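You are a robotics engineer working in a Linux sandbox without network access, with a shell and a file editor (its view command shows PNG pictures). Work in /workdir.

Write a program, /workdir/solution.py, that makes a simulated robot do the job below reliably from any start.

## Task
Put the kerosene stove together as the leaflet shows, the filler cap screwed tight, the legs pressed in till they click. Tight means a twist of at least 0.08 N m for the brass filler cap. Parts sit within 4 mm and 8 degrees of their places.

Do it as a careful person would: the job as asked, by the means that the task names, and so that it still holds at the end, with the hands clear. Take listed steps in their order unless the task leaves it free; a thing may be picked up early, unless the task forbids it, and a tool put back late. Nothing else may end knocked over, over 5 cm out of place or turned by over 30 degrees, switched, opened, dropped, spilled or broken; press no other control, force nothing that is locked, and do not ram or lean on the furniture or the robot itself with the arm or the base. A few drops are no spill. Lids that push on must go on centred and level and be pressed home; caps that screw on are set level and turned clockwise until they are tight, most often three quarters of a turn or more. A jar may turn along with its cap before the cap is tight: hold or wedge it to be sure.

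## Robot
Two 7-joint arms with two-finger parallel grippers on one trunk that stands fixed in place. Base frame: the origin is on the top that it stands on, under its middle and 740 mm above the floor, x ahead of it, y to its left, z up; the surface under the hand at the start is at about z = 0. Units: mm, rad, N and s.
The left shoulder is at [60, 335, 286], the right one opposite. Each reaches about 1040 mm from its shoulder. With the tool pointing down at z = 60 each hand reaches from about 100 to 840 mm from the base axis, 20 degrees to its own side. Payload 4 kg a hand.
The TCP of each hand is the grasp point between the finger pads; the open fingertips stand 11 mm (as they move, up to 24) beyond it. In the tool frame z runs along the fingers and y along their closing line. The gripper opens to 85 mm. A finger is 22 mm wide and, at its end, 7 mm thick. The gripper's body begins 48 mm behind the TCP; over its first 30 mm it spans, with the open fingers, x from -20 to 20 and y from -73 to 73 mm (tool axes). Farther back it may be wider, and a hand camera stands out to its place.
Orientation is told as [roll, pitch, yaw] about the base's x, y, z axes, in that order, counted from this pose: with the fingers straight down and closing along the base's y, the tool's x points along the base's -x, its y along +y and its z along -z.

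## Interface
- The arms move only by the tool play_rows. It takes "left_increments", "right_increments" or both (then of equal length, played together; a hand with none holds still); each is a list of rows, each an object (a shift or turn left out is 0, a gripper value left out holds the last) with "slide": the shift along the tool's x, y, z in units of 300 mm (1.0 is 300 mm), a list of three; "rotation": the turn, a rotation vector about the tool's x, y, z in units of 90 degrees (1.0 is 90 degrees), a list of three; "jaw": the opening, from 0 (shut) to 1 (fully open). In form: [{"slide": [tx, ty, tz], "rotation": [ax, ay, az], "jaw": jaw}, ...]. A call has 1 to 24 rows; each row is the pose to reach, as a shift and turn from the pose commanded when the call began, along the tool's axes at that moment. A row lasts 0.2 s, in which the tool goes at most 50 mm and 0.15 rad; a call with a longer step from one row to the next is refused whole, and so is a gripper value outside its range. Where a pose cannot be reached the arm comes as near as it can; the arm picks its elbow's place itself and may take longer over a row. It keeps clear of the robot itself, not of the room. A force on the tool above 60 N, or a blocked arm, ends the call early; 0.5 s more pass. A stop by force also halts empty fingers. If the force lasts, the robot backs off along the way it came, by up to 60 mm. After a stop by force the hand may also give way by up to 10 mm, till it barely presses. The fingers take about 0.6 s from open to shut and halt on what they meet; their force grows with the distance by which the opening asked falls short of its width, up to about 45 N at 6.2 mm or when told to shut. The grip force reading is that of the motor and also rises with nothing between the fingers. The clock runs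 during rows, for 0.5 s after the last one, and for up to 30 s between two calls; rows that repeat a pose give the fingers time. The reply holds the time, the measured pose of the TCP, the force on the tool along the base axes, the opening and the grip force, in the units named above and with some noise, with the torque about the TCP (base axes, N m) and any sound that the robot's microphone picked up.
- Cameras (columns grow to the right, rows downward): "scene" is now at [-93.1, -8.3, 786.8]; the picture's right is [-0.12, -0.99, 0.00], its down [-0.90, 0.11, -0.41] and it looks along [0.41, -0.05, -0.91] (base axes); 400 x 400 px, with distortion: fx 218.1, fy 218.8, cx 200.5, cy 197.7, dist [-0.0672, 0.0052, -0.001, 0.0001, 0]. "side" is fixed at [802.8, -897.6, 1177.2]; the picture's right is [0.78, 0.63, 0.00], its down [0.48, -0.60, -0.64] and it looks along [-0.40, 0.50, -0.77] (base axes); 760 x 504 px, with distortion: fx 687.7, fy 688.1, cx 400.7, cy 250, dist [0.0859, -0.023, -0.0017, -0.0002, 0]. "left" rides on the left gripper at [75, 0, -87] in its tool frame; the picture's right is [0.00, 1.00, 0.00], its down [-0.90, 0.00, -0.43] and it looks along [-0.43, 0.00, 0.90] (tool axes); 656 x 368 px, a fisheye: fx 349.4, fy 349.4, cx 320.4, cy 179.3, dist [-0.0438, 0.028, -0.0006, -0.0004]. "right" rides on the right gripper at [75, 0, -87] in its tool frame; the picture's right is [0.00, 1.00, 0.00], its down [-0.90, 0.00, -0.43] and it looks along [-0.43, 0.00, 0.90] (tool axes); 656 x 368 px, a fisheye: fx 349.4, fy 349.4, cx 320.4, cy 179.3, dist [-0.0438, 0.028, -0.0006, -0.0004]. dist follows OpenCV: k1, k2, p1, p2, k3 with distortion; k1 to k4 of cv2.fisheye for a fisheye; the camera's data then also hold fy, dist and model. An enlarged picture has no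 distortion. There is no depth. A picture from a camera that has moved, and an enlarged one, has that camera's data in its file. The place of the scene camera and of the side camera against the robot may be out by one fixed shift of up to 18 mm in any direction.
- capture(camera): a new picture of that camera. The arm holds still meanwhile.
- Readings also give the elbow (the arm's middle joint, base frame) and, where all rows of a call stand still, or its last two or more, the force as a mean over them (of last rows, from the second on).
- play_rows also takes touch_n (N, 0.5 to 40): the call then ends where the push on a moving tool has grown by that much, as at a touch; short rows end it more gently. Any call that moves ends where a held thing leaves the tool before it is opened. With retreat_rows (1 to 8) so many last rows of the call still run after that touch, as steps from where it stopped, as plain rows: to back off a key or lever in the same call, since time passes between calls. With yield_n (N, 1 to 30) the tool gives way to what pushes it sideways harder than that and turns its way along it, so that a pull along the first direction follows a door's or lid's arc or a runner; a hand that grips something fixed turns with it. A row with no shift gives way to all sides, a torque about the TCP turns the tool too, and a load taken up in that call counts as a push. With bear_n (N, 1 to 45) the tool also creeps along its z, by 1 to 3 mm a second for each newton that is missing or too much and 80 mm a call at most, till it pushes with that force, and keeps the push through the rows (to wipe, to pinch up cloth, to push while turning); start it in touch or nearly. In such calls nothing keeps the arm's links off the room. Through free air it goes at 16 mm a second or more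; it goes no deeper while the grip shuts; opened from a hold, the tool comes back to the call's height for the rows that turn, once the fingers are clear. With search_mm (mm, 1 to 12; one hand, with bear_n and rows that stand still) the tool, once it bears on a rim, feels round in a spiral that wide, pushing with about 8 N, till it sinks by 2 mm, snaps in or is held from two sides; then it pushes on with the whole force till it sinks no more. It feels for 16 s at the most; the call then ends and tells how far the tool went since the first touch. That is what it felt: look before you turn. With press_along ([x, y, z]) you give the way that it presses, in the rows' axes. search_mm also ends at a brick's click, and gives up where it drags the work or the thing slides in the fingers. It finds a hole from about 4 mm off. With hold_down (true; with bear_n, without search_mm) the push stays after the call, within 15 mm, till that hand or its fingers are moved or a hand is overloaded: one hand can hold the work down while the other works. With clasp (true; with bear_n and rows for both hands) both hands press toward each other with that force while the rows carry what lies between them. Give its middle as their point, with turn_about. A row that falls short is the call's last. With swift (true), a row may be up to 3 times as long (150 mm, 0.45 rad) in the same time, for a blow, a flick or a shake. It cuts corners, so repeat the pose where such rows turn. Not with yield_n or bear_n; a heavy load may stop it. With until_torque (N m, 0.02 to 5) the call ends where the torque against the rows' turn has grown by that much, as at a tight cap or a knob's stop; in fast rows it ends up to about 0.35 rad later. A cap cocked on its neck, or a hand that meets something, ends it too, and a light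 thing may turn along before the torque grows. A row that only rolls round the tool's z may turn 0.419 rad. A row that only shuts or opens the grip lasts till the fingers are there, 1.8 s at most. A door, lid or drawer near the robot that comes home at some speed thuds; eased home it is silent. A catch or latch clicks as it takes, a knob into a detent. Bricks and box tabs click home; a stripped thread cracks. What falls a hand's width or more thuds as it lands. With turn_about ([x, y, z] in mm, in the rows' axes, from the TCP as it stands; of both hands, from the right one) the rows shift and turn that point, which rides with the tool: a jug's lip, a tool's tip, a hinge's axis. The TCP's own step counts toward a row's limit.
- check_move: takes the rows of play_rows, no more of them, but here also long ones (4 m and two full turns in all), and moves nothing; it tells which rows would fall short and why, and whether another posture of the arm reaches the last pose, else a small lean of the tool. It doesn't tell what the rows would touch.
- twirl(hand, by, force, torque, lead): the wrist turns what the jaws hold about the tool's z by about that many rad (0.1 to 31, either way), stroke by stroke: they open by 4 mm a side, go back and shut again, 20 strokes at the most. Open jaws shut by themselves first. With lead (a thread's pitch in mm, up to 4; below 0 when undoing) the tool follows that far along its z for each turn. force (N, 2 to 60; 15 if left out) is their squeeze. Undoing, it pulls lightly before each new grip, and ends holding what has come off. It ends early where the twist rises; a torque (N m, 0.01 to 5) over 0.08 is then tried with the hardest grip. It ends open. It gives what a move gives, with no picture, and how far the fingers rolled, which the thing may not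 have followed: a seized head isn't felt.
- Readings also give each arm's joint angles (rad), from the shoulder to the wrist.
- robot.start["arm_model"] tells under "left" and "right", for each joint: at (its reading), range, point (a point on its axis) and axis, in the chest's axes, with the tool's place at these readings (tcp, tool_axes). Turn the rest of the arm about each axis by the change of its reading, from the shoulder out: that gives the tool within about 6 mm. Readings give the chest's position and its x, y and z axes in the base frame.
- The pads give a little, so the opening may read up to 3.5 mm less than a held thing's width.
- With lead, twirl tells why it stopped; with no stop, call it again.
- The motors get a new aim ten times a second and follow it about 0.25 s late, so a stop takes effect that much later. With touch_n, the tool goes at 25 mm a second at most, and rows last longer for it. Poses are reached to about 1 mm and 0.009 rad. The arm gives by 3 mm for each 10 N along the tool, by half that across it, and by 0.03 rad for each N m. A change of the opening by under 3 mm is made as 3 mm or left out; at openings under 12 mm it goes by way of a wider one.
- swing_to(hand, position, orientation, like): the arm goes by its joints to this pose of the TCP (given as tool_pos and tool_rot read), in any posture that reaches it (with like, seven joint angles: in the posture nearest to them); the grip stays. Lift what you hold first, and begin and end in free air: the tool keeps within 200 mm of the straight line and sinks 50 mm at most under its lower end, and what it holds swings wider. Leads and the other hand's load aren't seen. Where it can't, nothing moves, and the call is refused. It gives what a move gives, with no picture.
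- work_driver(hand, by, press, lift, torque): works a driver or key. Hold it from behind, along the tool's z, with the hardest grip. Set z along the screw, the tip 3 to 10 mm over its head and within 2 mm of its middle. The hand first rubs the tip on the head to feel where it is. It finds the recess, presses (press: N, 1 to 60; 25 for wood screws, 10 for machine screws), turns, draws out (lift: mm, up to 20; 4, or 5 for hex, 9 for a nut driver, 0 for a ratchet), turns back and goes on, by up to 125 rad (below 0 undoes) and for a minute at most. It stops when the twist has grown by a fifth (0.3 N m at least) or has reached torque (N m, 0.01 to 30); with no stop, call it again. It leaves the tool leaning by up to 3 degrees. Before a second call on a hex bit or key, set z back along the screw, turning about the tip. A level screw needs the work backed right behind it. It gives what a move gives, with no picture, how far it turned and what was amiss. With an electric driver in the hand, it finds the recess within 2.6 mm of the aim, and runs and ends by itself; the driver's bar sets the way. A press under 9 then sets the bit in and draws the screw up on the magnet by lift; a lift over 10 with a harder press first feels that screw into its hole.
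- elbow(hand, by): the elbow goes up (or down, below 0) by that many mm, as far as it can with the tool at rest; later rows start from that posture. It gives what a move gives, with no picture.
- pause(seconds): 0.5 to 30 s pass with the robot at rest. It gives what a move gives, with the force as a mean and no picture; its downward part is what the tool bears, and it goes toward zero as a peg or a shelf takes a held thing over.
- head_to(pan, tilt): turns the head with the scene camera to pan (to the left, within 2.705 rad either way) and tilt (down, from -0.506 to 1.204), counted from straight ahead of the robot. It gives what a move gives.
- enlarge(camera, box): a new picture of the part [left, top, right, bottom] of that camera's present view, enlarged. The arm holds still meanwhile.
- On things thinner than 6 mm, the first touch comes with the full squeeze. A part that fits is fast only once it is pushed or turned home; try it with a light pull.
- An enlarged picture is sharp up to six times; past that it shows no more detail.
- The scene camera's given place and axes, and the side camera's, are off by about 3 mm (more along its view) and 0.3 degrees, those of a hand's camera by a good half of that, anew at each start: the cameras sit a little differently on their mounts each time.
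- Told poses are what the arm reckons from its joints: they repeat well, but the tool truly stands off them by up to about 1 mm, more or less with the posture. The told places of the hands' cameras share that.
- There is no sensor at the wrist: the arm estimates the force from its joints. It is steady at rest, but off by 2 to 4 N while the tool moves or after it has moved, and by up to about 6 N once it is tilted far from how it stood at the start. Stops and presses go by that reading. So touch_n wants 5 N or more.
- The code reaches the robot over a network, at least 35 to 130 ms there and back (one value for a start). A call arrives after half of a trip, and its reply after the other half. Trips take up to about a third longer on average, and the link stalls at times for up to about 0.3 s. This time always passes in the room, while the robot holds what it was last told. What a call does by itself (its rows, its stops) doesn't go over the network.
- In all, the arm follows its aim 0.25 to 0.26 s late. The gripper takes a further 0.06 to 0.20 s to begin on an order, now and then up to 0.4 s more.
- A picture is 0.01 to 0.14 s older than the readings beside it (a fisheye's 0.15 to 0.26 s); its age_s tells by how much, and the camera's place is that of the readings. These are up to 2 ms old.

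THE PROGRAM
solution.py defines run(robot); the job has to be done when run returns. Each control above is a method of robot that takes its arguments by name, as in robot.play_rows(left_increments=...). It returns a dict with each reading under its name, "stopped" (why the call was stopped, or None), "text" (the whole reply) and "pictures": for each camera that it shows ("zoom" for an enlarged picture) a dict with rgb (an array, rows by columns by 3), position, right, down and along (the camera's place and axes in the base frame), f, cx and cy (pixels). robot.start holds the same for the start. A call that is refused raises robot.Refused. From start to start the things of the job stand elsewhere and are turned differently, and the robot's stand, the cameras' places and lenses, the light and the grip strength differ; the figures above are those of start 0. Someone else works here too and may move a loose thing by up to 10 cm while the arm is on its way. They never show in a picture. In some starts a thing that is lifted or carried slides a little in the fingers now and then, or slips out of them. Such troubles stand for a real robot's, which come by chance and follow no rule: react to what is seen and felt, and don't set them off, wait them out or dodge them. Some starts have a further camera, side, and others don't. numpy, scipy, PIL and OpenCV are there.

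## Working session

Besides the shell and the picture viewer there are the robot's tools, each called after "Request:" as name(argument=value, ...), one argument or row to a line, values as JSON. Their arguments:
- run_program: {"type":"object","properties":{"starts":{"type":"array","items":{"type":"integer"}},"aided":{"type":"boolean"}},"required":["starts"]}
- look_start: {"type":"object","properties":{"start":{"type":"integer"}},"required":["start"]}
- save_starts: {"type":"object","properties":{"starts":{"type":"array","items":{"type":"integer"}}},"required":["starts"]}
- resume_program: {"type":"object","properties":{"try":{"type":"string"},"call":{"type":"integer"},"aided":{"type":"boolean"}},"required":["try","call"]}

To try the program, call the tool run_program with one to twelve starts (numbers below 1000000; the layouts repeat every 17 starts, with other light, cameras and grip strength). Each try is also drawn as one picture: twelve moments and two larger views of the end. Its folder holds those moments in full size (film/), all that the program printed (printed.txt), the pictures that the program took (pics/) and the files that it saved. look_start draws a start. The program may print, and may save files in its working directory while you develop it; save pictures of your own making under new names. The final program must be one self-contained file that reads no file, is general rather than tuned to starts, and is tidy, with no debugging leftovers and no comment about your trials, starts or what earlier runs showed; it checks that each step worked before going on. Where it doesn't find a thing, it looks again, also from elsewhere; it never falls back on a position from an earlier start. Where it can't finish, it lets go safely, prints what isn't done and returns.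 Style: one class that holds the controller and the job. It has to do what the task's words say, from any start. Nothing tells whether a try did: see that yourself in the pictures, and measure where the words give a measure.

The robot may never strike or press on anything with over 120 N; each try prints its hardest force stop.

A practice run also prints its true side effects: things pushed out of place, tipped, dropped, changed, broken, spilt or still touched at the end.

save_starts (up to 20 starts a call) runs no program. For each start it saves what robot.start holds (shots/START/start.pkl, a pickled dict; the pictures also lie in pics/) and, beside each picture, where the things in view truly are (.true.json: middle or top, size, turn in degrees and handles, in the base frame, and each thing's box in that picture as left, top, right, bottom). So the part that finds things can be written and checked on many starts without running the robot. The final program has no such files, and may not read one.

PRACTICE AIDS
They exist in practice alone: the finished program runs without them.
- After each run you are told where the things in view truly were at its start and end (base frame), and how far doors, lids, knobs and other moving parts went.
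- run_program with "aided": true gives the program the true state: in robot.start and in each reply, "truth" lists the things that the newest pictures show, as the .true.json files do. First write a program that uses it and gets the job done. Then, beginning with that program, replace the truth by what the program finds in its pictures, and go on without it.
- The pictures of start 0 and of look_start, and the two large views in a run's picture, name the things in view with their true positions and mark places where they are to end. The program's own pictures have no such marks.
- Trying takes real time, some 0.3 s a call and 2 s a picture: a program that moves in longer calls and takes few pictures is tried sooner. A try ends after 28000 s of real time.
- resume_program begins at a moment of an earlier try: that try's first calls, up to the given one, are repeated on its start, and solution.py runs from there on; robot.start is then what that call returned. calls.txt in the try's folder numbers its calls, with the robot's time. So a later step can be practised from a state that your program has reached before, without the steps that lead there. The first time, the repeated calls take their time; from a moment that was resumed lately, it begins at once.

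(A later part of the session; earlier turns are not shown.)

Request:
run_program(
  starts=[134,135,136,137,138,139],
)

```text
start 134: the program ran to its end; ended at 1218 s after 637 calls; force stops 0; side effects: none; picture: runs/059_start134/film.png
truly, at the start (base frame, mm): stiff wick middle [203.0, 285.0, 33.0], turned -124.0 degrees; stiff wick middle [236.0, 263.0, 33.0], turned -124.0 degrees; stiff wick middle [181.0, 252.0, 33.0], turned -124.0 degrees; stiff wick middle [214.0, 230.0, 33.0], turned -124.0 degrees; stiff wick middle [159.0, 219.0, 33.0], turned -124.0 degrees; stiff wick middle [192.0, 197.0, 33.0], turned -124.0 degrees; narrow flame tube middle [316.0, 305.0, 40.0], turned -118.0 degrees; brass flame spreader middle [271.0, 415.0, 13.0], turned -5.0 degrees; wide flame tube middle [480.0, 295.0, 44.0], turned 127.0 degrees; stove top ring middle [377.0, -207.0, 8.0], turned -90.0 degrees; iron pot rest middle [175.0, -407.0, 15.0], turned 19.0 degrees; iron pot rest middle [334.0, -419.0, 15.0], turned -72.0 degrees; iron pot rest middle [245.0, -390.0, 15.0], turned 180.0 degrees; brass filler cap middle [306.0, 488.0, 9.0], turned 125.0 degrees; stove leg middle [144.0, -58.0, 74.0], turned -53.0 degrees; stove leg middle [172.0, -94.0, 74.0], turned -53.0 degrees
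truly, at the end (base frame, mm): stiff wick middle [320.0, 12.0, 79.0], turned -117.0 degrees; stiff wick middle [262.0, 11.0, 79.0], turned -135.0 degrees; stiff wick middle [291.0, -5.0, 79.0], turned -149.0 degrees; stiff wick middle [291.0, 63.0, 79.0], turned -134.0 degrees; stiff wick middle [262.0, 46.0, 79.0], turned -135.0 degrees; stiff wick middle [320.0, 45.0, 79.0], turned -150.0 degrees; narrow flame tube middle [292.0, 28.0, 119.0], turned -134.0 degrees; brass flame spreader middle [292.0, 28.0, 165.0], turned -19.0 degrees; wide flame tube middle [292.0, 28.0, 123.0], turned 69.0 degrees; stove top ring middle [291.0, 28.0, 184.0], turned -90.0 degrees; iron pot rest middle [231.0, 29.0, 197.0], turned 180.0 degrees; iron pot rest middle [322.0, -24.0, 197.0], turned -60.0 degrees; iron pot rest middle [322.0, 80.0, 197.0], turned 60.0 degrees; brass filler cap middle [205.0, 29.0, 59.0], turned 37.0 degrees; stove leg middle [254.0, 93.0, 120.0], turned 90.0 degrees; stove leg middle [366.0, 28.0, 120.0], turned 15.0 degrees
The stove is together.

start 135: the program ran to its end; ended at 1208 s after 637 calls; force stops 0; side effects: none; picture: runs/059_start135/film.png
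truly, at the start (base frame, mm): stiff wick middle [230.0, 282.0, 33.0], turned -87.0 degrees; stiff wick middle [270.0, 285.0, 33.0], turned -87.0 degrees; stiff wick middle [232.0, 242.0, 33.0], turned -87.0 degrees; stiff wick middle [272.0, 245.0, 33.0], turned -87.0 degrees; stiff wick middle [234.0, 202.0, 33.0], turned -87.0 degrees; stiff wick middle [274.0, 205.0, 33.0], turned -87.0 degrees; narrow flame tube middle [519.0, 123.0, 40.0], turned -114.0 degrees; brass flame spreader middle [393.0, 425.0, 13.0], turned 81.0 degrees; wide flame tube middle [473.0, 310.0, 44.0], turned 27.0 degrees; stove top ring middle [412.0, -242.0, 8.0], turned -90.0 degrees; iron pot rest middle [168.0, -260.0, 15.0], turned -73.0 degrees; iron pot rest middle [281.0, -447.0, 15.0], turned -94.0 degrees; iron pot rest middle [251.0, -365.0, 15.0], turned 28.0 degrees; brass filler cap middle [294.0, 399.0, 9.0], turned 21.0 degrees; stove leg middle [145.0, -134.0, 74.0], turned -106.0 degrees; stove leg middle [133.0, -177.0, 74.0], turned -106.0 degrees
truly, at the end (base frame, mm): stiff wick middle [355.0, -24.0, 79.0], turned -116.0 degrees; stiff wick middle [325.0, -41.0, 79.0], turned -106.0 degrees; stiff wick middle [296.0, -24.0, 79.0], turned -106.0 degrees; stiff wick middle [296.0, 10.0, 79.0], turned -106.0 degrees; stiff wick middle [326.0, 27.0, 79.0], turned -106.0 degrees; stiff wick middle [355.0, 9.0, 79.0], turned -106.0 degrees; narrow flame tube middle [325.0, -7.0, 119.0], turned -116.0 degrees; brass flame spreader middle [325.0, -8.0, 165.0], turned 20.0 degrees; wide flame tube middle [326.0, -7.0, 123.0], turned -18.0 degrees; stove top ring middle [325.0, -7.0, 184.0], turned -90.0 degrees; iron pot rest middle [356.0, 45.0, 197.0], turned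 60.0 degrees; iron pot rest middle [355.0, -60.0, 197.0], turned -60.0 degrees; iron pot rest middle [264.0, -8.0, 197.0], turned 179.0 degrees; brass filler cap middle [239.0, -6.0, 59.0], turned 128.0 degrees; stove leg middle [400.0, -8.0, 120.0], turned -167.0 degrees; stove leg middle [289.0, 58.0, 120.0], turned -45.0 degrees
The stove is together.

start 136: the program ran to its end; ended at 1186 s after 630 calls; force stops 0; side effects: none; picture: runs/059_start136/film.png
truly, at the start (base frame, mm): stiff wick middle [148.0, 173.0, 33.0], turned -91.0 degrees; stiff wick middle [188.0, 172.0, 33.0], turned -91.0 degrees; stiff wick middle [148.0, 133.0, 33.0], turned -91.0 degrees; stiff wick middle [188.0, 132.0, 33.0], turned -91.0 degrees; stiff wick middle [147.0, 93.0, 33.0], turned -91.0 degrees; stiff wick middle [187.0, 92.0, 33.0], turned -91.0 degrees; narrow flame tube middle [399.0, 149.0, 40.0], turned -95.0 degrees; brass flame spreader middle [428.0, 350.0, 13.0], turned 141.0 degrees; wide flame tube middle [505.0, 225.0, 44.0], turned 105.0 degrees; stove top ring middle [374.0, -316.0, 8.0], turned -90.0 degrees; iron pot rest middle [271.0, -462.0, 15.0], turned -62.0 degrees; iron pot rest middle [159.0, -487.0, 15.0], turned 105.0 degrees; iron pot rest middle [250.0, -524.0, 15.0], turned -170.0 degrees; brass filler cap middle [275.0, 365.0, 9.0], turned -80.0 degrees; stove leg middle [148.0, -157.0, 74.0], turned -117.0 degrees; stove leg middle [128.0, -197.0, 74.0], turned -117.0 degrees
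truly, at the end (base frame, mm): stiff wick middle [320.0, -60.0, 79.0], turned -120.0 degrees; stiff wick middle [290.0, -77.0, 79.0], turned -120.0 degrees; stiff wick middle [261.0, -59.0, 79.0], turned -121.0 degrees; stiff wick middle [291.0, -8.0, 79.0], turned -106.0 degrees; stiff wick middle [261.0, -26.0, 79.0], turned -105.0 degrees; stiff wick middle [320.0, -25.0, 79.0], turned -121.0 degrees; narrow flame tube middle [291.0, -43.0, 119.0], turned -94.0 degrees; brass flame spreader middle [292.0, -42.0, 165.0], turned 80.0 degrees; wide flame tube middle [291.0, -42.0, 123.0], turned 57.0 degrees; stove top ring middle [291.0, -42.0, 184.0], turned -91.0 degrees; iron pot rest middle [322.0, 9.0, 197.0], turned 59.0 degrees; iron pot rest middle [230.0, -41.0, 197.0], turned 179.0 degrees; iron pot rest middle [320.0, -95.0, 197.0], turned -61.0 degrees; brass filler cap middle [205.0, -41.0, 59.0], turned 27.0 degrees; stove leg middle [366.0, -44.0, 120.0], turned -167.0 degrees; stove leg middle [254.0, 23.0, 120.0], turned -46.0 degrees
The stove is together.

start 137: the program ran to its end; ended at 1310 s after 660 calls; force stops 0; side effects: none; picture: runs/059_start137/film.png
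truly, at the start (base frame, mm): stiff wick middle [179.0, 107.0, 33.0], turned -84.0 degrees; stiff wick middle [143.0, 64.0, 33.0], turned -84.0 degrees; stiff wick middle [183.0, 68.0, 33.0], turned -84.0 degrees; stiff wick middle [187.0, 28.0, 33.0], turned -84.0 degrees; narrow flame tube middle [542.0, -3.0, 40.0], turned 2.0 degrees; brass flame spreader middle [266.0, 200.0, 13.0], turned 157.0 degrees; wide flame tube middle [392.0, 159.0, 44.0], turned -120.0 degrees; stove top ring middle [377.0, -348.0, 8.0], turned -90.0 degrees; iron pot rest middle [131.0, -476.0, 15.0], turned -8.0 degrees; iron pot rest middle [195.0, -562.0, 15.0], turned -132.0 degrees; iron pot rest middle [314.0, -585.0, 15.0], turned 49.0 degrees; brass filler cap middle [43.0, 215.0, 9.0], turned 166.0 degrees; stove leg middle [136.0, -270.0, 74.0], turned -56.0 degrees; stove leg middle [161.0, -307.0, 74.0], turned -56.0 degrees; stove leg middle [187.0, -344.0, 74.0], turned -56.0 degrees; leaflet middle [580.0, -403.0, 133.0], turned -94.0 degrees
truly, at the end (base frame, mm): stiff wick middle [315.0, -132.0, 79.0], turned -127.0 degrees; stiff wick middle [284.0, -147.0, 79.0], turned -117.0 degrees; stiff wick middle [255.0, -130.0, 79.0], turned -127.0 degrees; stiff wick middle [257.0, -96.0, 79.0], turned -102.0 degrees; stiff wick middle [287.0, -80.0, 79.0], turned -107.0 degrees; stiff wick middle [316.0, -97.0, 79.0], turned -107.0 degrees; narrow flame tube middle [286.0, -114.0, 119.0], turned -26.0 degrees; brass flame spreader middle [286.0, -114.0, 165.0], turned 125.0 degrees; wide flame tube middle [286.0, -113.0, 123.0], turned -43.0 degrees; stove top ring middle [286.0, -114.0, 184.0], turned -93.0 degrees; iron pot rest middle [318.0, -63.0, 197.0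], turned 58.0 degrees; iron pot rest middle [226.0, -111.0, 197.0], turned 177.0 degrees; iron pot rest middle [313.0, -168.0, 197.0], turned -63.0 degrees; brass filler cap middle [200.0, -111.0, 59.0], turned -71.0 degrees; stove leg middle [361.0, -117.0, 120.0], turned -92.0 degrees; stove leg middle [250.0, -48.0, 120.0], turned -16.0 degrees
the narrow tube is not where it was
The stove is together.

start 138: the program ran to its end; ended at 1221 s after 638 calls; force stops 0; side effects: none; picture: runs/059_start138/film.png
truly, at the start (base frame, mm): stiff wick middle [320.0, 251.0, 33.0], turned -83.0 degrees; stiff wick middle [360.0, 256.0, 33.0], turned -83.0 degrees; stiff wick middle [325.0, 211.0, 33.0], turned -83.0 degrees; stiff wick middle [365.0, 216.0, 33.0], turned -83.0 degrees; stiff wick middle [330.0, 172.0, 33.0], turned -83.0 degrees; stiff wick middle [370.0, 177.0, 33.0], turned -83.0 degrees; narrow flame tube middle [266.0, 348.0, 40.0], turned -166.0 degrees; brass flame spreader middle [175.0, 388.0, 13.0], turned 143.0 degrees; wide flame tube middle [458.0, 368.0, 44.0], turned 161.0 degrees; stove top ring middle [377.0, -207.0, 8.0], turned -90.0 degrees; iron pot rest middle [224.0, -316.0, 15.0], turned -159.0 degrees; iron pot rest middle [149.0, -265.0, 15.0], turned -101.0 degrees; iron pot rest middle [158.0, -401.0, 15.0], turned 33.0 degrees; brass filler cap middle [127.0, 139.0, 9.0], turned 156.0 degrees; stove leg middle [134.0, -128.0, 74.0], turned -113.0 degrees; stove leg middle [116.0, -169.0, 74.0], turned -113.0 degrees
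truly, at the end (base frame, mm): stiff wick middle [293.0, -6.0, 79.0], turned -89.0 degrees; stiff wick middle [322.0, 11.0, 79.0], turned -89.0 degrees; stiff wick middle [263.0, 45.0, 79.0], turned -89.0 degrees; stiff wick middle [263.0, 11.0, 79.0], turned -89.0 degrees; stiff wick middle [322.0, 44.0, 79.0], turned -93.0 degrees; stiff wick middle [292.0, 61.0, 79.0], turned -74.0 degrees; narrow flame tube middle [293.0, 28.0, 119.0], turned -180.0 degrees; brass flame spreader middle [293.0, 28.0, 165.0], turned -142.0 degrees; wide flame tube middle [292.0, 28.0, 123.0], turned 101.0 degrees; stove top ring middle [292.0, 27.0, 184.0], turned -89.0 degrees; iron pot rest middle [231.0, 26.0, 197.0], turned -180.0 degrees; iron pot rest middle [322.0, 80.0, 197.0], turned 61.0 degrees; iron pot rest middle [324.0, -25.0, 197.0], turned -59.0 degrees; brass filler cap middle [206.0, 27.0, 59.0], turned 113.0 degrees; stove leg middle [367.0, 28.0, 120.0], turned 30.0 degrees; stove leg middle [255.0, 92.0, 120.0], turned -45.0 degrees
The stove is together.

start 139: the program ran to its end; ended at 1354 s after 724 calls; force stops 0; side effects: none; picture: runs/059_start139/film.png
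truly, at the start (base frame, mm): stiff wick middle [256.0, -245.0, 33.0], turned -20.0 degrees; stiff wick middle [269.0, -208.0, 33.0], turned -20.0 degrees; stiff wick middle [293.0, -259.0, 33.0], turned -20.0 degrees; stiff wick middle [307.0, -221.0, 33.0], turned -20.0 degrees; stiff wick middle [331.0, -273.0, 33.0], turned -20.0 degrees; stiff wick middle [344.0, -235.0, 33.0], turned -20.0 degrees; narrow flame tube middle [34.0, 165.0, 40.0], turned 87.0 degrees; brass flame spreader middle [49.0, -102.0, 13.0], turned 8.0 degrees; wide flame tube middle [190.0, 1.0, 44.0], turned 101.0 degrees; stove top ring middle [702.0, 23.0, 8.0], turned 0.0 degrees; iron pot rest middle [851.0, -84.0, 15.0], turned 44.0 degrees; iron pot rest middle [756.0, -254.0, 15.0], turned -149.0 degrees; iron pot rest middle [901.0, -263.0, 15.0], turned -52.0 degrees; brass filler cap middle [331.0, 147.0, 9.0], turned 111.0 degrees; stove leg middle [578.0, -205.0, 74.0], turned -28.0 degrees; stove leg middle [618.0, -226.0, 74.0], turned -28.0 degrees
truly, at the end (base frame, mm): stiff wick middle [484.0, -35.0, 79.0], turned 14.0 degrees; stiff wick middle [449.0, -93.0, 79.0], turned -1.0 degrees; stiff wick middle [501.0, -64.0, 79.0], turned -1.0 degrees; stiff wick middle [432.0, -63.0, 79.0], turned -1.0 degrees; stiff wick middle [484.0, -93.0, 79.0], turned -1.0 degrees; stiff wick middle [450.0, -34.0, 79.0], turned -1.0 degrees; narrow flame tube middle [467.0, -63.0, 119.0], turned 28.0 degrees; brass flame spreader middle [467.0, -63.0, 165.0], turned 54.0 degrees; wide flame tube middle [467.0, -62.0, 123.0], turned 134.0 degrees; stove top ring middle [467.0, -63.0, 184.0], turned -1.0 degrees; iron pot rest middle [466.0, -123.0, 197.0], turned -90.0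 degrees; iron pot rest middle [416.0, -32.0, 197.0], turned 149.0 degrees; iron pot rest middle [519.0, -34.0, 197.0], turned 29.0 degrees; brass filler cap middle [466.0, -149.0, 59.0], turned 83.0 degrees; stove leg middle [467.0, 12.0, 120.0], turned 59.0 degrees; stove leg middle [402.0, -100.0, 120.0], turned 166.0 degrees
The stove is together.
```

```bash
cd /workdir; grep -n "Dbg\|log(" solution.py | cut -c1-170
```

```text
608:    red, green, blue = np.moveaxis(np.log(cv2.GaussianBlur(rgb, (0, 0), 1.0).astype(np.float32) + 4), -1, 0)
615:    logs = np.log(cv2.GaussianBlur(view.rgb, (0, 0), 0.6).astype(np.float32) + 4)
617:    reference = np.median(logs[table], axis=0) if table.mean() > 0.02 else np.log([180, 128, 118], dtype=np.float32)
```

Request:
run_program(
  starts=[140,141,142,143,144,146],
)

```text
start 140: the program ran to its end; ended at 1462 s after 735 calls; force stops 0; side effects: none; picture: runs/060_start140/film.png
truly, at the start (base frame, mm): stiff wick middle [219.0, 353.0, 33.0], turned -76.0 degrees; stiff wick middle [257.0, 363.0, 33.0], turned -76.0 degrees; stiff wick middle [228.0, 314.0, 33.0], turned -76.0 degrees; stiff wick middle [267.0, 324.0, 33.0], turned -76.0 degrees; stiff wick middle [238.0, 276.0, 33.0], turned -76.0 degrees; stiff wick middle [277.0, 285.0, 33.0], turned -76.0 degrees; narrow flame tube middle [325.0, 407.0, 40.0], turned 103.0 degrees; brass flame spreader middle [462.0, 555.0, 13.0], turned 23.0 degrees; wide flame tube middle [460.0, 395.0, 44.0], turned 53.0 degrees; stove top ring middle [377.0, -136.0, 8.0], turned -90.0 degrees; iron pot rest middle [135.0, -15.0, 15.0], turned -173.0 degrees; iron pot rest middle [54.0, -217.0, 15.0], turned 32.0 degrees; iron pot rest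 middle [165.0, -246.0, 15.0], turned 132.0 degrees; brass filler cap middle [239.0, 463.0, 9.0], turned -159.0 degrees; stove leg middle [252.0, -95.0, 74.0], turned -103.0 degrees; stove leg middle [242.0, -139.0, 74.0], turned -103.0 degrees
truly, at the end (base frame, mm): stiff wick middle [289.0, 65.0, 79.0], turned -2.0 degrees; stiff wick middle [319.0, 82.0, 79.0], turned 134.0 degrees; stiff wick middle [260.0, 117.0, 79.0], turned -91.0 degrees; stiff wick middle [260.0, 82.0, 79.0], turned -92.0 degrees; stiff wick middle [290.0, 133.0, 79.0], turned -91.0 degrees; stiff wick middle [319.0, 116.0, 79.0], turned -92.0 degrees; narrow flame tube middle [290.0, 99.0, 119.0], turned 43.0 degrees; brass flame spreader middle [291.0, 98.0, 165.0], turned -58.0 degrees; wide flame tube middle [290.0, 99.0, 123.0], turned 10.0 degrees; stove top ring middle [290.0, 99.0, 184.0], turned -90.0 degrees; iron pot rest middle [320.0, 47.0, 197.0], turned -61.0 degrees; iron pot rest middle [229.0, 100.0, 197.0], turned 179.0 degrees; iron pot rest middle [321.0, 151.0, 197.0], turned 60.0 degrees; brass filler cap middle [204.0, 100.0, 59.0], turned 145.0 degrees; stove leg middle [365.0, 99.0, 120.0], turned 30.0 degrees; stove leg middle [253.0, 165.0, 120.0], turned 90.0 degrees
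the spreader slipped out of the left hand
the rest slipped out of the left hand
The stove is together.

start 141: the program ran to its end; ended at 1190 s after 631 calls; force stops 0; side effects: none; picture: runs/060_start141/film.png
truly, at the start (base frame, mm): stiff wick middle [241.0, 346.0, 33.0], turned -66.0 degrees; stiff wick middle [278.0, 362.0, 33.0], turned -66.0 degrees; stiff wick middle [257.0, 309.0, 33.0], turned -66.0 degrees; stiff wick middle [293.0, 325.0, 33.0], turned -66.0 degrees; stiff wick middle [273.0, 273.0, 33.0], turned -66.0 degrees; stiff wick middle [309.0, 289.0, 33.0], turned -66.0 degrees; narrow flame tube middle [443.0, 310.0, 40.0], turned 64.0 degrees; brass flame spreader middle [512.0, 500.0, 13.0], turned 110.0 degrees; wide flame tube middle [574.0, 391.0, 44.0], turned 22.0 degrees; stove top ring middle [377.0, -136.0, 8.0], turned -90.0 degrees; iron pot rest middle [338.0, -389.0, 15.0], turned -149.0 degrees; iron pot rest middle [203.0, -238.0, 15.0], turned -95.0 degrees; iron pot rest middle [256.0, -324.0, 15.0], turned 81.0 degrees; brass filler cap middle [115.0, 393.0, 9.0], turned 3.0 degrees; stove leg middle [184.0, -48.0, 74.0], turned -83.0 degrees; stove leg middle [190.0, -93.0, 74.0], turned -83.0 degrees
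truly, at the end (base frame, mm): stiff wick middle [291.0, 65.0, 79.0], turned 150.0 degrees; stiff wick middle [321.0, 81.0, 79.0], turned 180.0 degrees; stiff wick middle [263.0, 116.0, 79.0], turned -75.0 degrees; stiff wick middle [262.0, 83.0, 79.0], turned -75.0 degrees; stiff wick middle [321.0, 115.0, 79.0], turned -76.0 degrees; stiff wick middle [292.0, 133.0, 79.0], turned -76.0 degrees; narrow flame tube middle [292.0, 98.0, 119.0], turned 18.0 degrees; brass flame spreader middle [293.0, 98.0, 165.0], turned 49.0 degrees; wide flame tube middle [292.0, 98.0, 123.0], turned -23.0 degrees; stove top ring middle [292.0, 99.0, 184.0], turned 30.0 degrees; iron pot rest middle [321.0, 46.0, 197.0], turned -60.0 degrees; iron pot rest middle [323.0, 151.0, 197.0], turned 60.0 degrees; iron pot rest middle [232.0, 99.0, 197.0], turned 180.0 degrees; brass filler cap middle [206.0, 100.0, 59.0], turned -40.0 degrees; stove leg middle [367.0, 98.0, 120.0], turned 29.0 degrees; stove leg middle [255.0, 164.0, 120.0], turned 89.0 degrees
The stove is together.

start 142: the program ran to its end; ended at 1378 s after 733 calls; force stops 0; side effects: none; picture: runs/060_start142/film.png
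truly, at the start (base frame, mm): stiff wick middle [164.0, 323.0, 33.0], turned -125.0 degrees; stiff wick middle [196.0, 300.0, 33.0], turned -125.0 degrees; stiff wick middle [141.0, 291.0, 33.0], turned -125.0 degrees; stiff wick middle [173.0, 268.0, 33.0], turned -125.0 degrees; stiff wick middle [118.0, 258.0, 33.0], turned -125.0 degrees; stiff wick middle [150.0, 235.0, 33.0], turned -125.0 degrees; narrow flame tube middle [384.0, 289.0, 40.0], turned -144.0 degrees; brass flame spreader middle [41.0, 431.0, 13.0], turned -43.0 degrees; wide flame tube middle [363.0, 406.0, 44.0], turned 55.0 degrees; stove top ring middle [341.0, -101.0, 8.0], turned -90.0 degrees; iron pot rest middle [177.0, -323.0, 15.0], turned 141.0 degrees; iron pot rest middle [29.0, -106.0, 15.0], turned -41.0 degrees; iron pot rest middle [121.0, -211.0, 15.0], turned -66.0 degrees; brass filler cap middle [138.0, 520.0, 9.0], turned -96.0 degrees; stove leg middle [146.0, 23.0, 74.0], turned -119.0 degrees; stove leg middle [124.0, -17.0, 74.0], turned -119.0 degrees
truly, at the end (base frame, mm): stiff wick middle [284.0, 117.0, 79.0], turned -59.0 degrees; stiff wick middle [226.0, 151.0, 79.0], turned -135.0 degrees; stiff wick middle [255.0, 101.0, 79.0], turned -60.0 degrees; stiff wick middle [256.0, 168.0, 79.0], turned -135.0 degrees; stiff wick middle [226.0, 118.0, 79.0], turned -90.0 degrees; stiff wick middle [285.0, 151.0, 79.0], turned -135.0 degrees; narrow flame tube middle [256.0, 134.0, 119.0], turned 171.0 degrees; brass flame spreader middle [256.0, 134.0, 165.0], turned 149.0 degrees; wide flame tube middle [255.0, 135.0, 123.0], turned -24.0 degrees; stove top ring middle [256.0, 134.0, 184.0], turned 30.0 degrees; iron pot rest middle [286.0, 82.0, 197.0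], turned -60.0 degrees; iron pot rest middle [286.0, 186.0, 197.0], turned 61.0 degrees; iron pot rest middle [196.0, 133.0, 197.0], turned -179.0 degrees; brass filler cap middle [169.0, 134.0, 59.0], turned 177.0 degrees; stove leg middle [330.0, 134.0, 120.0], turned -147.0 degrees; stove leg middle [218.0, 199.0, 120.0], turned -29.0 degrees
the wide tube is not where it was
The stove is together.

start 143: the program ran to its end; ended at 1802 s after 540 calls; force stops 0; side effects: none; picture: runs/060_start143/film.png
truly, at the start (base frame, mm): stiff wick middle [352.0, 198.0, 33.0], turned -92.0 degrees; stiff wick middle [392.0, 197.0, 33.0], turned -92.0 degrees; stiff wick middle [351.0, 158.0, 33.0], turned -92.0 degrees; stiff wick middle [391.0, 157.0, 33.0], turned -92.0 degrees; stiff wick middle [349.0, 118.0, 33.0], turned -92.0 degrees; stiff wick middle [389.0, 117.0, 33.0], turned -92.0 degrees; narrow flame tube middle [524.0, 45.0, 40.0], turned 115.0 degrees; brass flame spreader middle [212.0, 415.0, 13.0], turned 4.0 degrees; wide flame tube middle [524.0, 216.0, 44.0], turned 144.0 degrees; stove top ring middle [377.0, -278.0, 8.0], turned -90.0 degrees; iron pot rest middle [130.0, -139.0, 15.0], turned 108.0 degrees; iron pot rest middle [306.0, -504.0, 15.0], turned 9.0 degrees; iron pot rest middle [225.0, -414.0, 15.0], turned 156.0 degrees; brass filler cap middle [93.0, 85.0, 9.0], turned -23.0 degrees; stove leg middle [161.0, -229.0, 74.0], turned -57.0 degrees; stove leg middle [186.0, -266.0, 74.0], turned -57.0 degrees
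truly, at the end (base frame, mm): stiff wick middle [291.0, -77.0, 79.0], turned -135.0 degrees; stiff wick middle [321.0, -60.0, 79.0], turned -124.0 degrees; stiff wick middle [261.0, -26.0, 79.0], turned -120.0 degrees; stiff wick middle [261.0, -59.0, 79.0], turned -121.0 degrees; stiff wick middle [321.0, -26.0, 79.0], turned -105.0 degrees; stiff wick middle [291.0, -8.0, 79.0], turned -120.0 degrees; narrow flame tube middle [291.0, -43.0, 119.0], turned 85.0 degrees; brass flame spreader middle [291.0, -43.0, 165.0], turned -86.0 degrees; wide flame tube middle [291.0, -44.0, 123.0], turned 114.0 degrees; stove top ring middle [377.0, -278.0, 8.0], turned -90.0 degrees; iron pot rest middle [130.0, -139.0, 15.0], turned 108.0 degrees; iron pot rest middle [306.0, -504.0, 15.0], turned 9.0 degrees; iron pot rest middle [225.0, -414.0, 15.0], turned 156.0 degrees; brass filler cap middle [205.0, -43.0, 59.0], turned 88.0 degrees; stove leg middle [161.0, -229.0, 74.0], turned -57.0 degrees; stove leg middle [186.0, -266.0, 74.0], turned -57.0 degrees
the right arm cannot get out of the way
the left arm cannot get out of the way
the right arm cannot get out of the way
the left arm cannot get out of the way
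the right arm cannot get out of the way
the left arm cannot get out of the way
the right arm cannot get out of the way
a place cannot be looked at
a place cannot be looked at
no cap is where one seemed to be
no cap is where one seemed to be
a place cannot be looked at
a place cannot be looked at
a place cannot be looked at
a place cannot be looked at
the right arm cannot get out of the way
the right arm cannot get out of the way
the right arm cannot get out of the way
the right arm cannot get out of the way
the right arm cannot get out of the way
the right arm cannot get out of the way
the right arm cannot get out of the way
the right arm cannot get out of the way
the right arm cannot get out of the way
the right arm cannot get out of the way
the right arm cannot get out of the way
the right arm cannot get out of the way
the right arm cannot get out of the way
the right arm cannot get out of the way
the right arm cannot get out of the way
the right arm cannot get out of the way
the right arm cannot get out of the way
the right arm cannot get out of the way
the right arm cannot get out of the way
the right arm cannot get out of the way
the right arm cannot get out of the way
the right arm cannot get out of the way
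the right arm cannot get out of the way
the right arm cannot get out of the way
the right arm cannot get out of the way
the right arm cannot get out of the way
the right arm cannot get out of the way
the right arm cannot get out of the way
the right arm cannot get out of the way
the right arm cannot get out of the way
the right arm cannot get out of the way
the right arm cannot get out of the way
the right arm cannot get out of the way
the right arm cannot get out of the way
the right arm cannot get out of the way
the right arm cannot get out of the way
the right arm cannot get out of the way
the right arm cannot get out of the way
the right arm cannot get out of the way
the right arm cannot get out of the way
the right arm cannot get out of the way
the right arm cannot get out of the way
the right arm cannot get out of the way
the right arm cannot get out of the way
the right arm cannot get out of the way
the right arm cannot get out of the way
the right arm cannot get out of the way
the right arm cannot get out of the way
giving up on the leg
Not done: leg, leg, leg, ring, rest, rest, rest

start 144: the program ran to its end; ended at 1177 s after 630 calls; force stops 0; side effects: none; picture: runs/060_start144/film.png
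truly, at the start (base frame, mm): stiff wick middle [103.0, 250.0, 33.0], turned -74.0 degrees; stiff wick middle [142.0, 261.0, 33.0], turned -74.0 degrees; stiff wick middle [114.0, 212.0, 33.0], turned -74.0 degrees; stiff wick middle [153.0, 223.0, 33.0], turned -74.0 degrees; stiff wick middle [125.0, 174.0, 33.0], turned -74.0 degrees; stiff wick middle [164.0, 185.0, 33.0], turned -74.0 degrees; narrow flame tube middle [413.0, 212.0, 40.0], turned 69.0 degrees; brass flame spreader middle [248.0, 500.0, 13.0], turned 113.0 degrees; wide flame tube middle [402.0, 384.0, 44.0], turned -47.0 degrees; stove top ring middle [377.0, -207.0, 8.0], turned -90.0 degrees; iron pot rest middle [227.0, -326.0, 15.0], turned 128.0 degrees; iron pot rest middle [386.0, -450.0, 15.0], turned -13.0 degrees; iron pot rest middle [295.0, -440.0, 15.0], turned 16.0 degrees; brass filler cap middle [179.0, 398.0, 9.0], turned -131.0 degrees; stove leg middle [216.0, -149.0, 74.0], turned -107.0 degrees; stove leg middle [203.0, -192.0, 74.0], turned -107.0 degrees
truly, at the end (base frame, mm): stiff wick middle [322.0, 11.0, 79.0], turned -61.0 degrees; stiff wick middle [292.0, -5.0, 79.0], turned 29.0 degrees; stiff wick middle [263.0, 12.0, 79.0], turned -105.0 degrees; stiff wick middle [263.0, 46.0, 79.0], turned -91.0 degrees; stiff wick middle [293.0, 63.0, 79.0], turned -90.0 degrees; stiff wick middle [322.0, 46.0, 79.0], turned -106.0 degrees; narrow flame tube middle [293.0, 28.0, 119.0], turned 39.0 degrees; brass flame spreader middle [292.0, 28.0, 165.0], turned 39.0 degrees; wide flame tube middle [293.0, 28.0, 123.0], turned -123.0 degrees; stove top ring middle [292.0, 29.0, 184.0], turned -91.0 degrees; iron pot rest middle [323.0, 80.0, 197.0], turned 59.0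 degrees; iron pot rest middle [321.0, -24.0, 197.0], turned -60.0 degrees; iron pot rest middle [232.0, 30.0, 197.0], turned 180.0 degrees; brass filler cap middle [206.0, 29.0, 59.0], turned -77.0 degrees; stove leg middle [367.0, 28.0, 120.0], turned 31.0 degrees; stove leg middle [255.0, 93.0, 120.0], turned 75.0 degrees
The stove is together.

start 146: the program ran to its end; ended at 1683 s after 825 calls; force stops 0; side effects: none; picture: runs/060_start146/film.png
truly, at the start (base frame, mm): stiff wick middle [113.0, -4.0, 33.0], turned -82.0 degrees; stiff wick middle [152.0, 2.0, 33.0], turned -82.0 degrees; stiff wick middle [118.0, -44.0, 33.0], turned -82.0 degrees; stiff wick middle [158.0, -38.0, 33.0], turned -82.0 degrees; stiff wick middle [124.0, -83.0, 33.0], turned -82.0 degrees; stiff wick middle [163.0, -78.0, 33.0], turned -82.0 degrees; narrow flame tube middle [466.0, -88.0, 40.0], turned 52.0 degrees; brass flame spreader middle [269.0, 146.0, 13.0], turned -49.0 degrees; wide flame tube middle [388.0, 84.0, 44.0], turned -77.0 degrees; stove top ring middle [377.0, -419.0, 8.0], turned -90.0 degrees; iron pot rest middle [284.0, -571.0, 15.0], turned 108.0 degrees; iron pot rest middle [33.0, -421.0, 15.0], turned 152.0 degrees; iron pot rest middle [250.0, -624.0, 15.0], turned 85.0 degrees; brass filler cap middle [50.0, 86.0, 9.0], turned -71.0 degrees; stove leg middle [206.0, -350.0, 74.0], turned -71.0 degrees; stove leg middle [220.0, -393.0, 74.0], turned -71.0 degrees
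truly, at the end (base frame, mm): stiff wick middle [322.0, -201.0, 79.0], turned 17.0 degrees; stiff wick middle [292.0, -218.0, 79.0], turned -72.0 degrees; stiff wick middle [263.0, -201.0, 79.0], turned -39.0 degrees; stiff wick middle [293.0, -150.0, 79.0], turned -76.0 degrees; stiff wick middle [263.0, -166.0, 79.0], turned -60.0 degrees; stiff wick middle [322.0, -167.0, 79.0], turned -61.0 degrees; narrow flame tube middle [292.0, -184.0, 119.0], turned -148.0 degrees; brass flame spreader middle [293.0, -183.0, 165.0], turned -79.0 degrees; wide flame tube middle [293.0, -184.0, 123.0], turned 102.0 degrees; stove top ring middle [292.0, -183.0, 184.0], turned -91.0 degrees; iron pot rest middle [323.0, -236.0, 197.0], turned -61.0 degrees; iron pot rest middle [232.0, -183.0, 197.0], turned 179.0 degrees; iron pot rest middle [323.0, -132.0, 197.0], turned 59.0 degrees; brass filler cap middle [206.0, -182.0, 59.0], turned -145.0 degrees; stove leg middle [367.0, -184.0, 120.0], turned -107.0 degrees; stove leg middle [256.0, -118.0, 120.0], turned -60.0 degrees
the narrow tube slipped out of the left hand
the wide tube slipped out of the right hand
the rest slipped out of the right hand
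the rest slipped out of the right hand
The stove is together.
```

View /workdir/runs/060_start143/film.png

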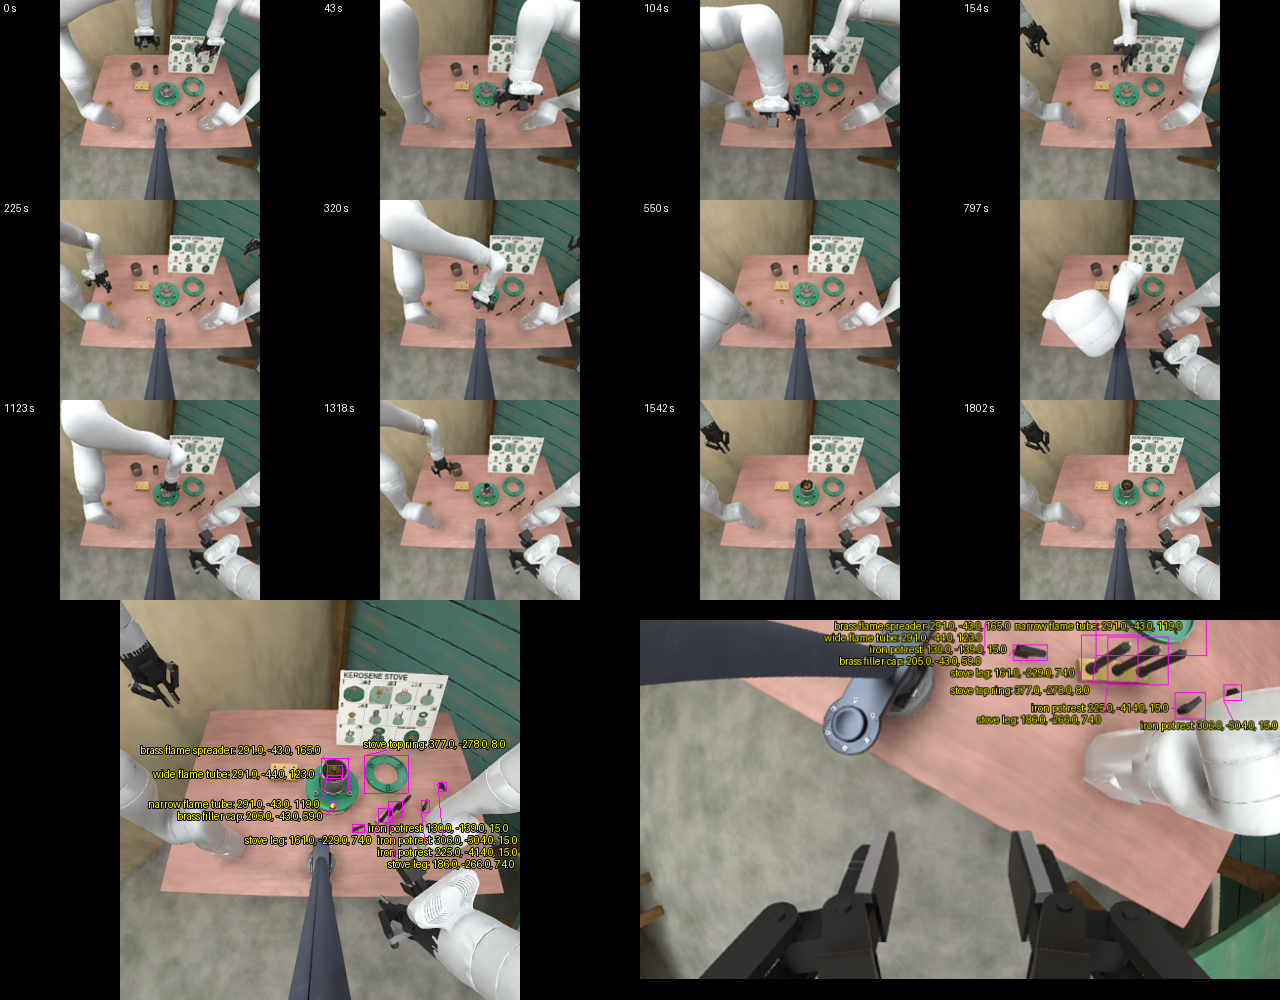

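```bash
cd /workdir/runs/060_start143; awk '{printf "%s %s %s;", $1,$2,substr($4,1,5)}' calls.txt | cut -c1-2600; echo; ls pics | grep png | head -50 | tr '\n' ' '; cat /workdir/dev/src/c_arm.py; sed -n '/^def elbow_room/,/^def /p' /workdir/dev/src/*.py
```

```text
1 1.0 play_;2 2.0 play_;3 3.0 play_;4 4.5 play_;5 7.0 swing;6 8.1 pause;7 8.1 captu;8 11.1 swing;9 13.9 swing;10 15.0 pause;11 15.1 captu;12 18.8 swing;13 19.9 pause;14 19.9 captu;15 23.0 swing;16 26.0 swing;17 28.9 swing;18 30.0 pause;19 30.0 captu;20 35.9 swing;21 39.4 swing;22 42.7 swing;23 43.8 pause;24 43.9 captu;25 47.8 swing;26 51.5 swing;27 52.6 pause;28 52.7 captu;29 55.7 swing;30 56.7 pause;31 56.8 captu;32 60.1 swing;33 63.1 swing;34 65.9 swing;35 68.8 swing;36 69.8 pause;37 69.9 captu;38 85.1 swing;39 86.2 pause;40 86.2 enlar;41 104.3 swing;42 105.4 pause;43 105.5 enlar;44 112.9 swing;45 115.7 swing;46 118.9 swing;47 120.0 pause;48 120.1 enlar;49 127.1 swing;50 128.2 pause;51 128.2 enlar;52 135.3 swing;53 136.3 pause;54 136.4 enlar;55 140.7 swing;56 144.3 swing;57 145.3 swing;58 146.4 pause;59 146.4 enlar;60 153.6 swing;61 154.7 pause;62 154.8 enlar;63 161.8 swing;64 162.9 pause;65 162.9 enlar;66 172.4 swing;67 174.6 swing;68 178.2 swing;69 179.3 pause;70 179.4 enlar;71 187.5 swing;72 190.8 swing;73 191.9 pause;74 191.9 enlar;75 200.9 swing;76 204.1 swing;77 205.2 pause;78 205.3 enlar;79 211.4 swing;80 212.5 pause;81 212.6 enlar;82 224.9 swing;83 226.0 pause;84 226.1 enlar;85 244.5 swing;86 245.6 pause;87 245.7 enlar;88 251.8 swing;89 253.9 swing;90 258.0 swing;91 262.1 swing;92 263.1 pause;93 263.2 enlar;94 271.0 swing;95 272.1 pause;96 272.1 enlar;97 278.6 swing;98 281.0 swing;99 282.1 pause;100 282.1 enlar;101 286.6 play_;102 289.4 swing;103 292.1 swing;104 294.9 swing;105 296.0 pause;106 296.1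 enlar;107 297.4 play_;108 298.5 pause;109 298.6 enlar;110 300.0 play_;111 303.0 play_;112 306.9 swing;113 310.1 swing;114 312.6 swing;115 315.5 swing;116 316.5 pause;117 316.6 captu;118 320.1 swing;119 321.1 pause;120 321.2 enlar;121 326.7 play_;122 328.1 swing;123 329.4 play_;124 332.4 play_;125 338.0 swing;126 340.4 swing;127 341.6 play_;128 344.4 swing;129 347.1 swing;130 348.2 pause;131 348.3 enlar;132 349.6 play_;133 350.7 pause;134 350.8 enlar;135 351.7 play_;136 353.7 play_;137 355.1 play_;138 357.5 play_;139 359.3 swing;140 363.9 swing;141 366.8 swing;142 369.7 swing;143 370.8 pause;144 370.9 enlar;145 372.2 play_;146 377.0 play_;147 378.2 play_;148 379.4 play_;149 380.6 play_;150 383.5 play_;151 386.2 swing;152 387.3 pause;153 387.4 captu;154 419.4 swing;155 420.5 pause;156 420.6 captu;157 452.4 swing;158 453.5 pause;159 453.5 captu;160 486.4 swing;161 487.5 pause;162 487.6 captu;163 490.7 play_;164 493.3 swing;165 495.9 swing;166 498.5 swing;167 501.8 swing;168 502.9 pause;169 503.0 captu;170 507.3 swing;171 508.3 pause;172 508.4 captu;173

000_left.png 000_right.png 000_scene.png 000_side.png 008_left.png 013_right.png 017_left.png 023_right.png 030_left.png 035_right.png 039_right.png 047_left.png 051_zoom.png 055_zoom.png 062_zoom.png 066_zoom.png 070_zoom.png 076_zoom.png 080_zoom.png 084_zoom.png 090_zoom.png 095_zoom.png 100_zoom.png 104_zoom.png 108_zoom.png 112_zoom.png 119_zoom.png 123_zoom.png 127_zoom.png 134_zoom.png 137_zoom.png 146_left.png 150_zoom.png 162_zoom.png 165_zoom.png 176_zoom.png 186_left.png 190_left.png 194_left.png 198_left.png 205_left.png 208_right.png 213_left.png 217_right.png 220_right.png 223_left.png 226_left.png 230_zoom.png 234_left.png 238_zoom.png 

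# ---------------------------------------------------------------- arm kinematics

def arm_geometry(model, chest):
    """An arm's joints with all its readings at zero."""
    points, axes = np.array(model["point"] + [model["tcp"]]), np.array(model["axis"])
    tool = np.array(model["tool_axes"]).T
    for joint in reversed(range(7)):
        back = turn(axes[joint], -model["at"][joint])
        points[joint + 1:] = (points[joint + 1:] - points[joint]) @ back.T + points[joint]
        axes[joint + 1:], tool = axes[joint + 1:] @ back.T, back @ tool
    return Record(points=points + chest, axes=axes.round(), tool=tool.round(), limits=np.array(model["range"]))


def forward(arm, joints):
    """For each set of joint angles, the places of the joints and the pose of the tool."""
    joints = np.atleast_2d(joints)
    rotation, places = np.eye(3), [np.tile(arm.points[0], (len(joints), 1))]
    for joint in range(7):
        rotation = rotation @ turn(arm.axes[joint], joints[:, joint])
        places.append(places[-1] + rotation @ (arm.points[joint + 1] - arm.points[joint]))
    return np.stack(places, 1), frame(places[-1], rotation @ arm.tool)


def postures(arm, tool):
    """Joint angles that reach a tool pose, and for each set how awkward it is."""
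    upper, fore, wrist = np.diff(arm.points[[1, 3, 5, 7], 2])
    aim = tool[:3, 3] - wrist * tool[:3, 2] - arm.points[1]
    if not 240 < np.linalg.norm(aim) < upper + fore - 6:
        return np.zeros((0, 7)), np.zeros(0)
    swivel, flip, fold = (grid.ravel() for grid in np.meshgrid(np.arange(-60, 61, 15) * DEG, (1, -1), (1, -1)))
    aim = np.tile(aim, (len(swivel), 1))
    for _ in range(3):
        span = np.linalg.norm(aim, axis=1, keepdims=True)
        line, span = aim / span, np.clip(span, upper - fore + 1, upper + fore - 0.01)
        up = Z - line * line[:, 2:]
        up /= np.linalg.norm(up, axis=1, keepdims=True)
        out = np.cos(swivel)[:, None] * up + np.sin(swivel)[:, None] * np.cross(line, up)
        along = (upper ** 2 - fore ** 2 + span ** 2) / (2 * span)
        elbow = along * line + np.sqrt(upper ** 2 - along ** 2) * out
        q1 = np.arctan2(flip * elbow[:, 1], flip * elbow[:, 0])
        q2 = flip * np.arccos(np.clip(elbow[:, 2] / upper, -1, 1))
        shoulder = turn(Z, q1) @ turn(Y, q2)
        forearm = np.einsum("nji,nj->ni", shoulder, line * span - elbow) / fore
        q3, q4 = np.arctan2(forearm[:, 1], forearm[:, 0]), np.arccos(np.clip(forearm[:, 2], -1, 1))
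        rest = np.swapaxes(shoulder @ turn(Z, q3) @ turn(Y, q4), 1, 2) @ tool[:3, :3] @ arm.tool.T
        q5, q6 = np.arctan2(fold * rest[:, 1, 2], fold * rest[:, 0, 2]), fold * np.arccos(np.clip(rest[:, 2, 2], -1, 1))
        q7 = np.arctan2(fold * rest[:, 2, 1], -fold * rest[:, 2, 0])
        joints = np.stack([q1, q2, q3, q4, q5, q6, q7], 1) * arm.axes.sum(1)
        miss = tool[:3, 3] - forward(arm, joints)[1][:, :3, 3]
        aim = aim + miss
    room = np.minimum(joints - arm.limits[:, 0], arm.limits[:, 1] - joints).min(1)
    awkward = 2 * swivel ** 2 + 3 * np.maximum(0.4 - room, 0) + 0.4 * (np.abs(q3) + np.abs(q5)) + (fold < 0)
    good = (np.linalg.norm(miss, axis=1) < 2) & (room > 0.06)
    return joints[good], awkward[good]


def arm_balls(places):
    """The centres and radii of balls that cover an arm, from the places of its joints."""
    links = [(places[:, 0] * (1, 1, 0), places[:, 1], 6), (places[:, 1], places[:, 3], 8),
             (places[:, 3], places[:, 5], 7), (places[:, 5], places[:, 6], 4)]
    centres = np.concatenate([np.linspace(a, b, count, axis=1) for a, b, count in links], 1)
    return centres, np.repeat([52.0, 58.0, 52.0, 46.0], [count for _, _, count in links])


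def arm_things(arm, joints):
    """An arm's links as things that stand in the way."""
    places = forward(arm, joints)[0][0]
    ends = [places[0] * (1, 1, 0), *places[[1, 3, 5, 6]]]
    return [Record(kind="arm", model=model, pose=frame(a, Rotation.align_vectors([b - a], [Z])[0].as_matrix()))
            for model, a, b in zip(LINKS, ends, ends[1:])]


def tool_pose(position, yaw, lean=0.0):
    """The tool pointing down with its camera looking toward yaw, its fingers leaning that way."""
    return frame(position, turn(Z, yaw) @ turn(Y, -lean) @ DOWN)
def elbow_room(table):
    """The area over which the arms may move: the table and a rim, but for its corners, which walls may come near."""
    corners = []
    for before, corner, after in zip(np.roll(table, 1, 0), table, np.roll(table, -1, 0)):
        coming, going = unit(corner - before), unit(after - corner)
        corners += [corner - 200 * going - 290 * coming, corner, corner + 200 * coming + 290 * going]
    return np.array(corners)


def camera_pose(picture):
```

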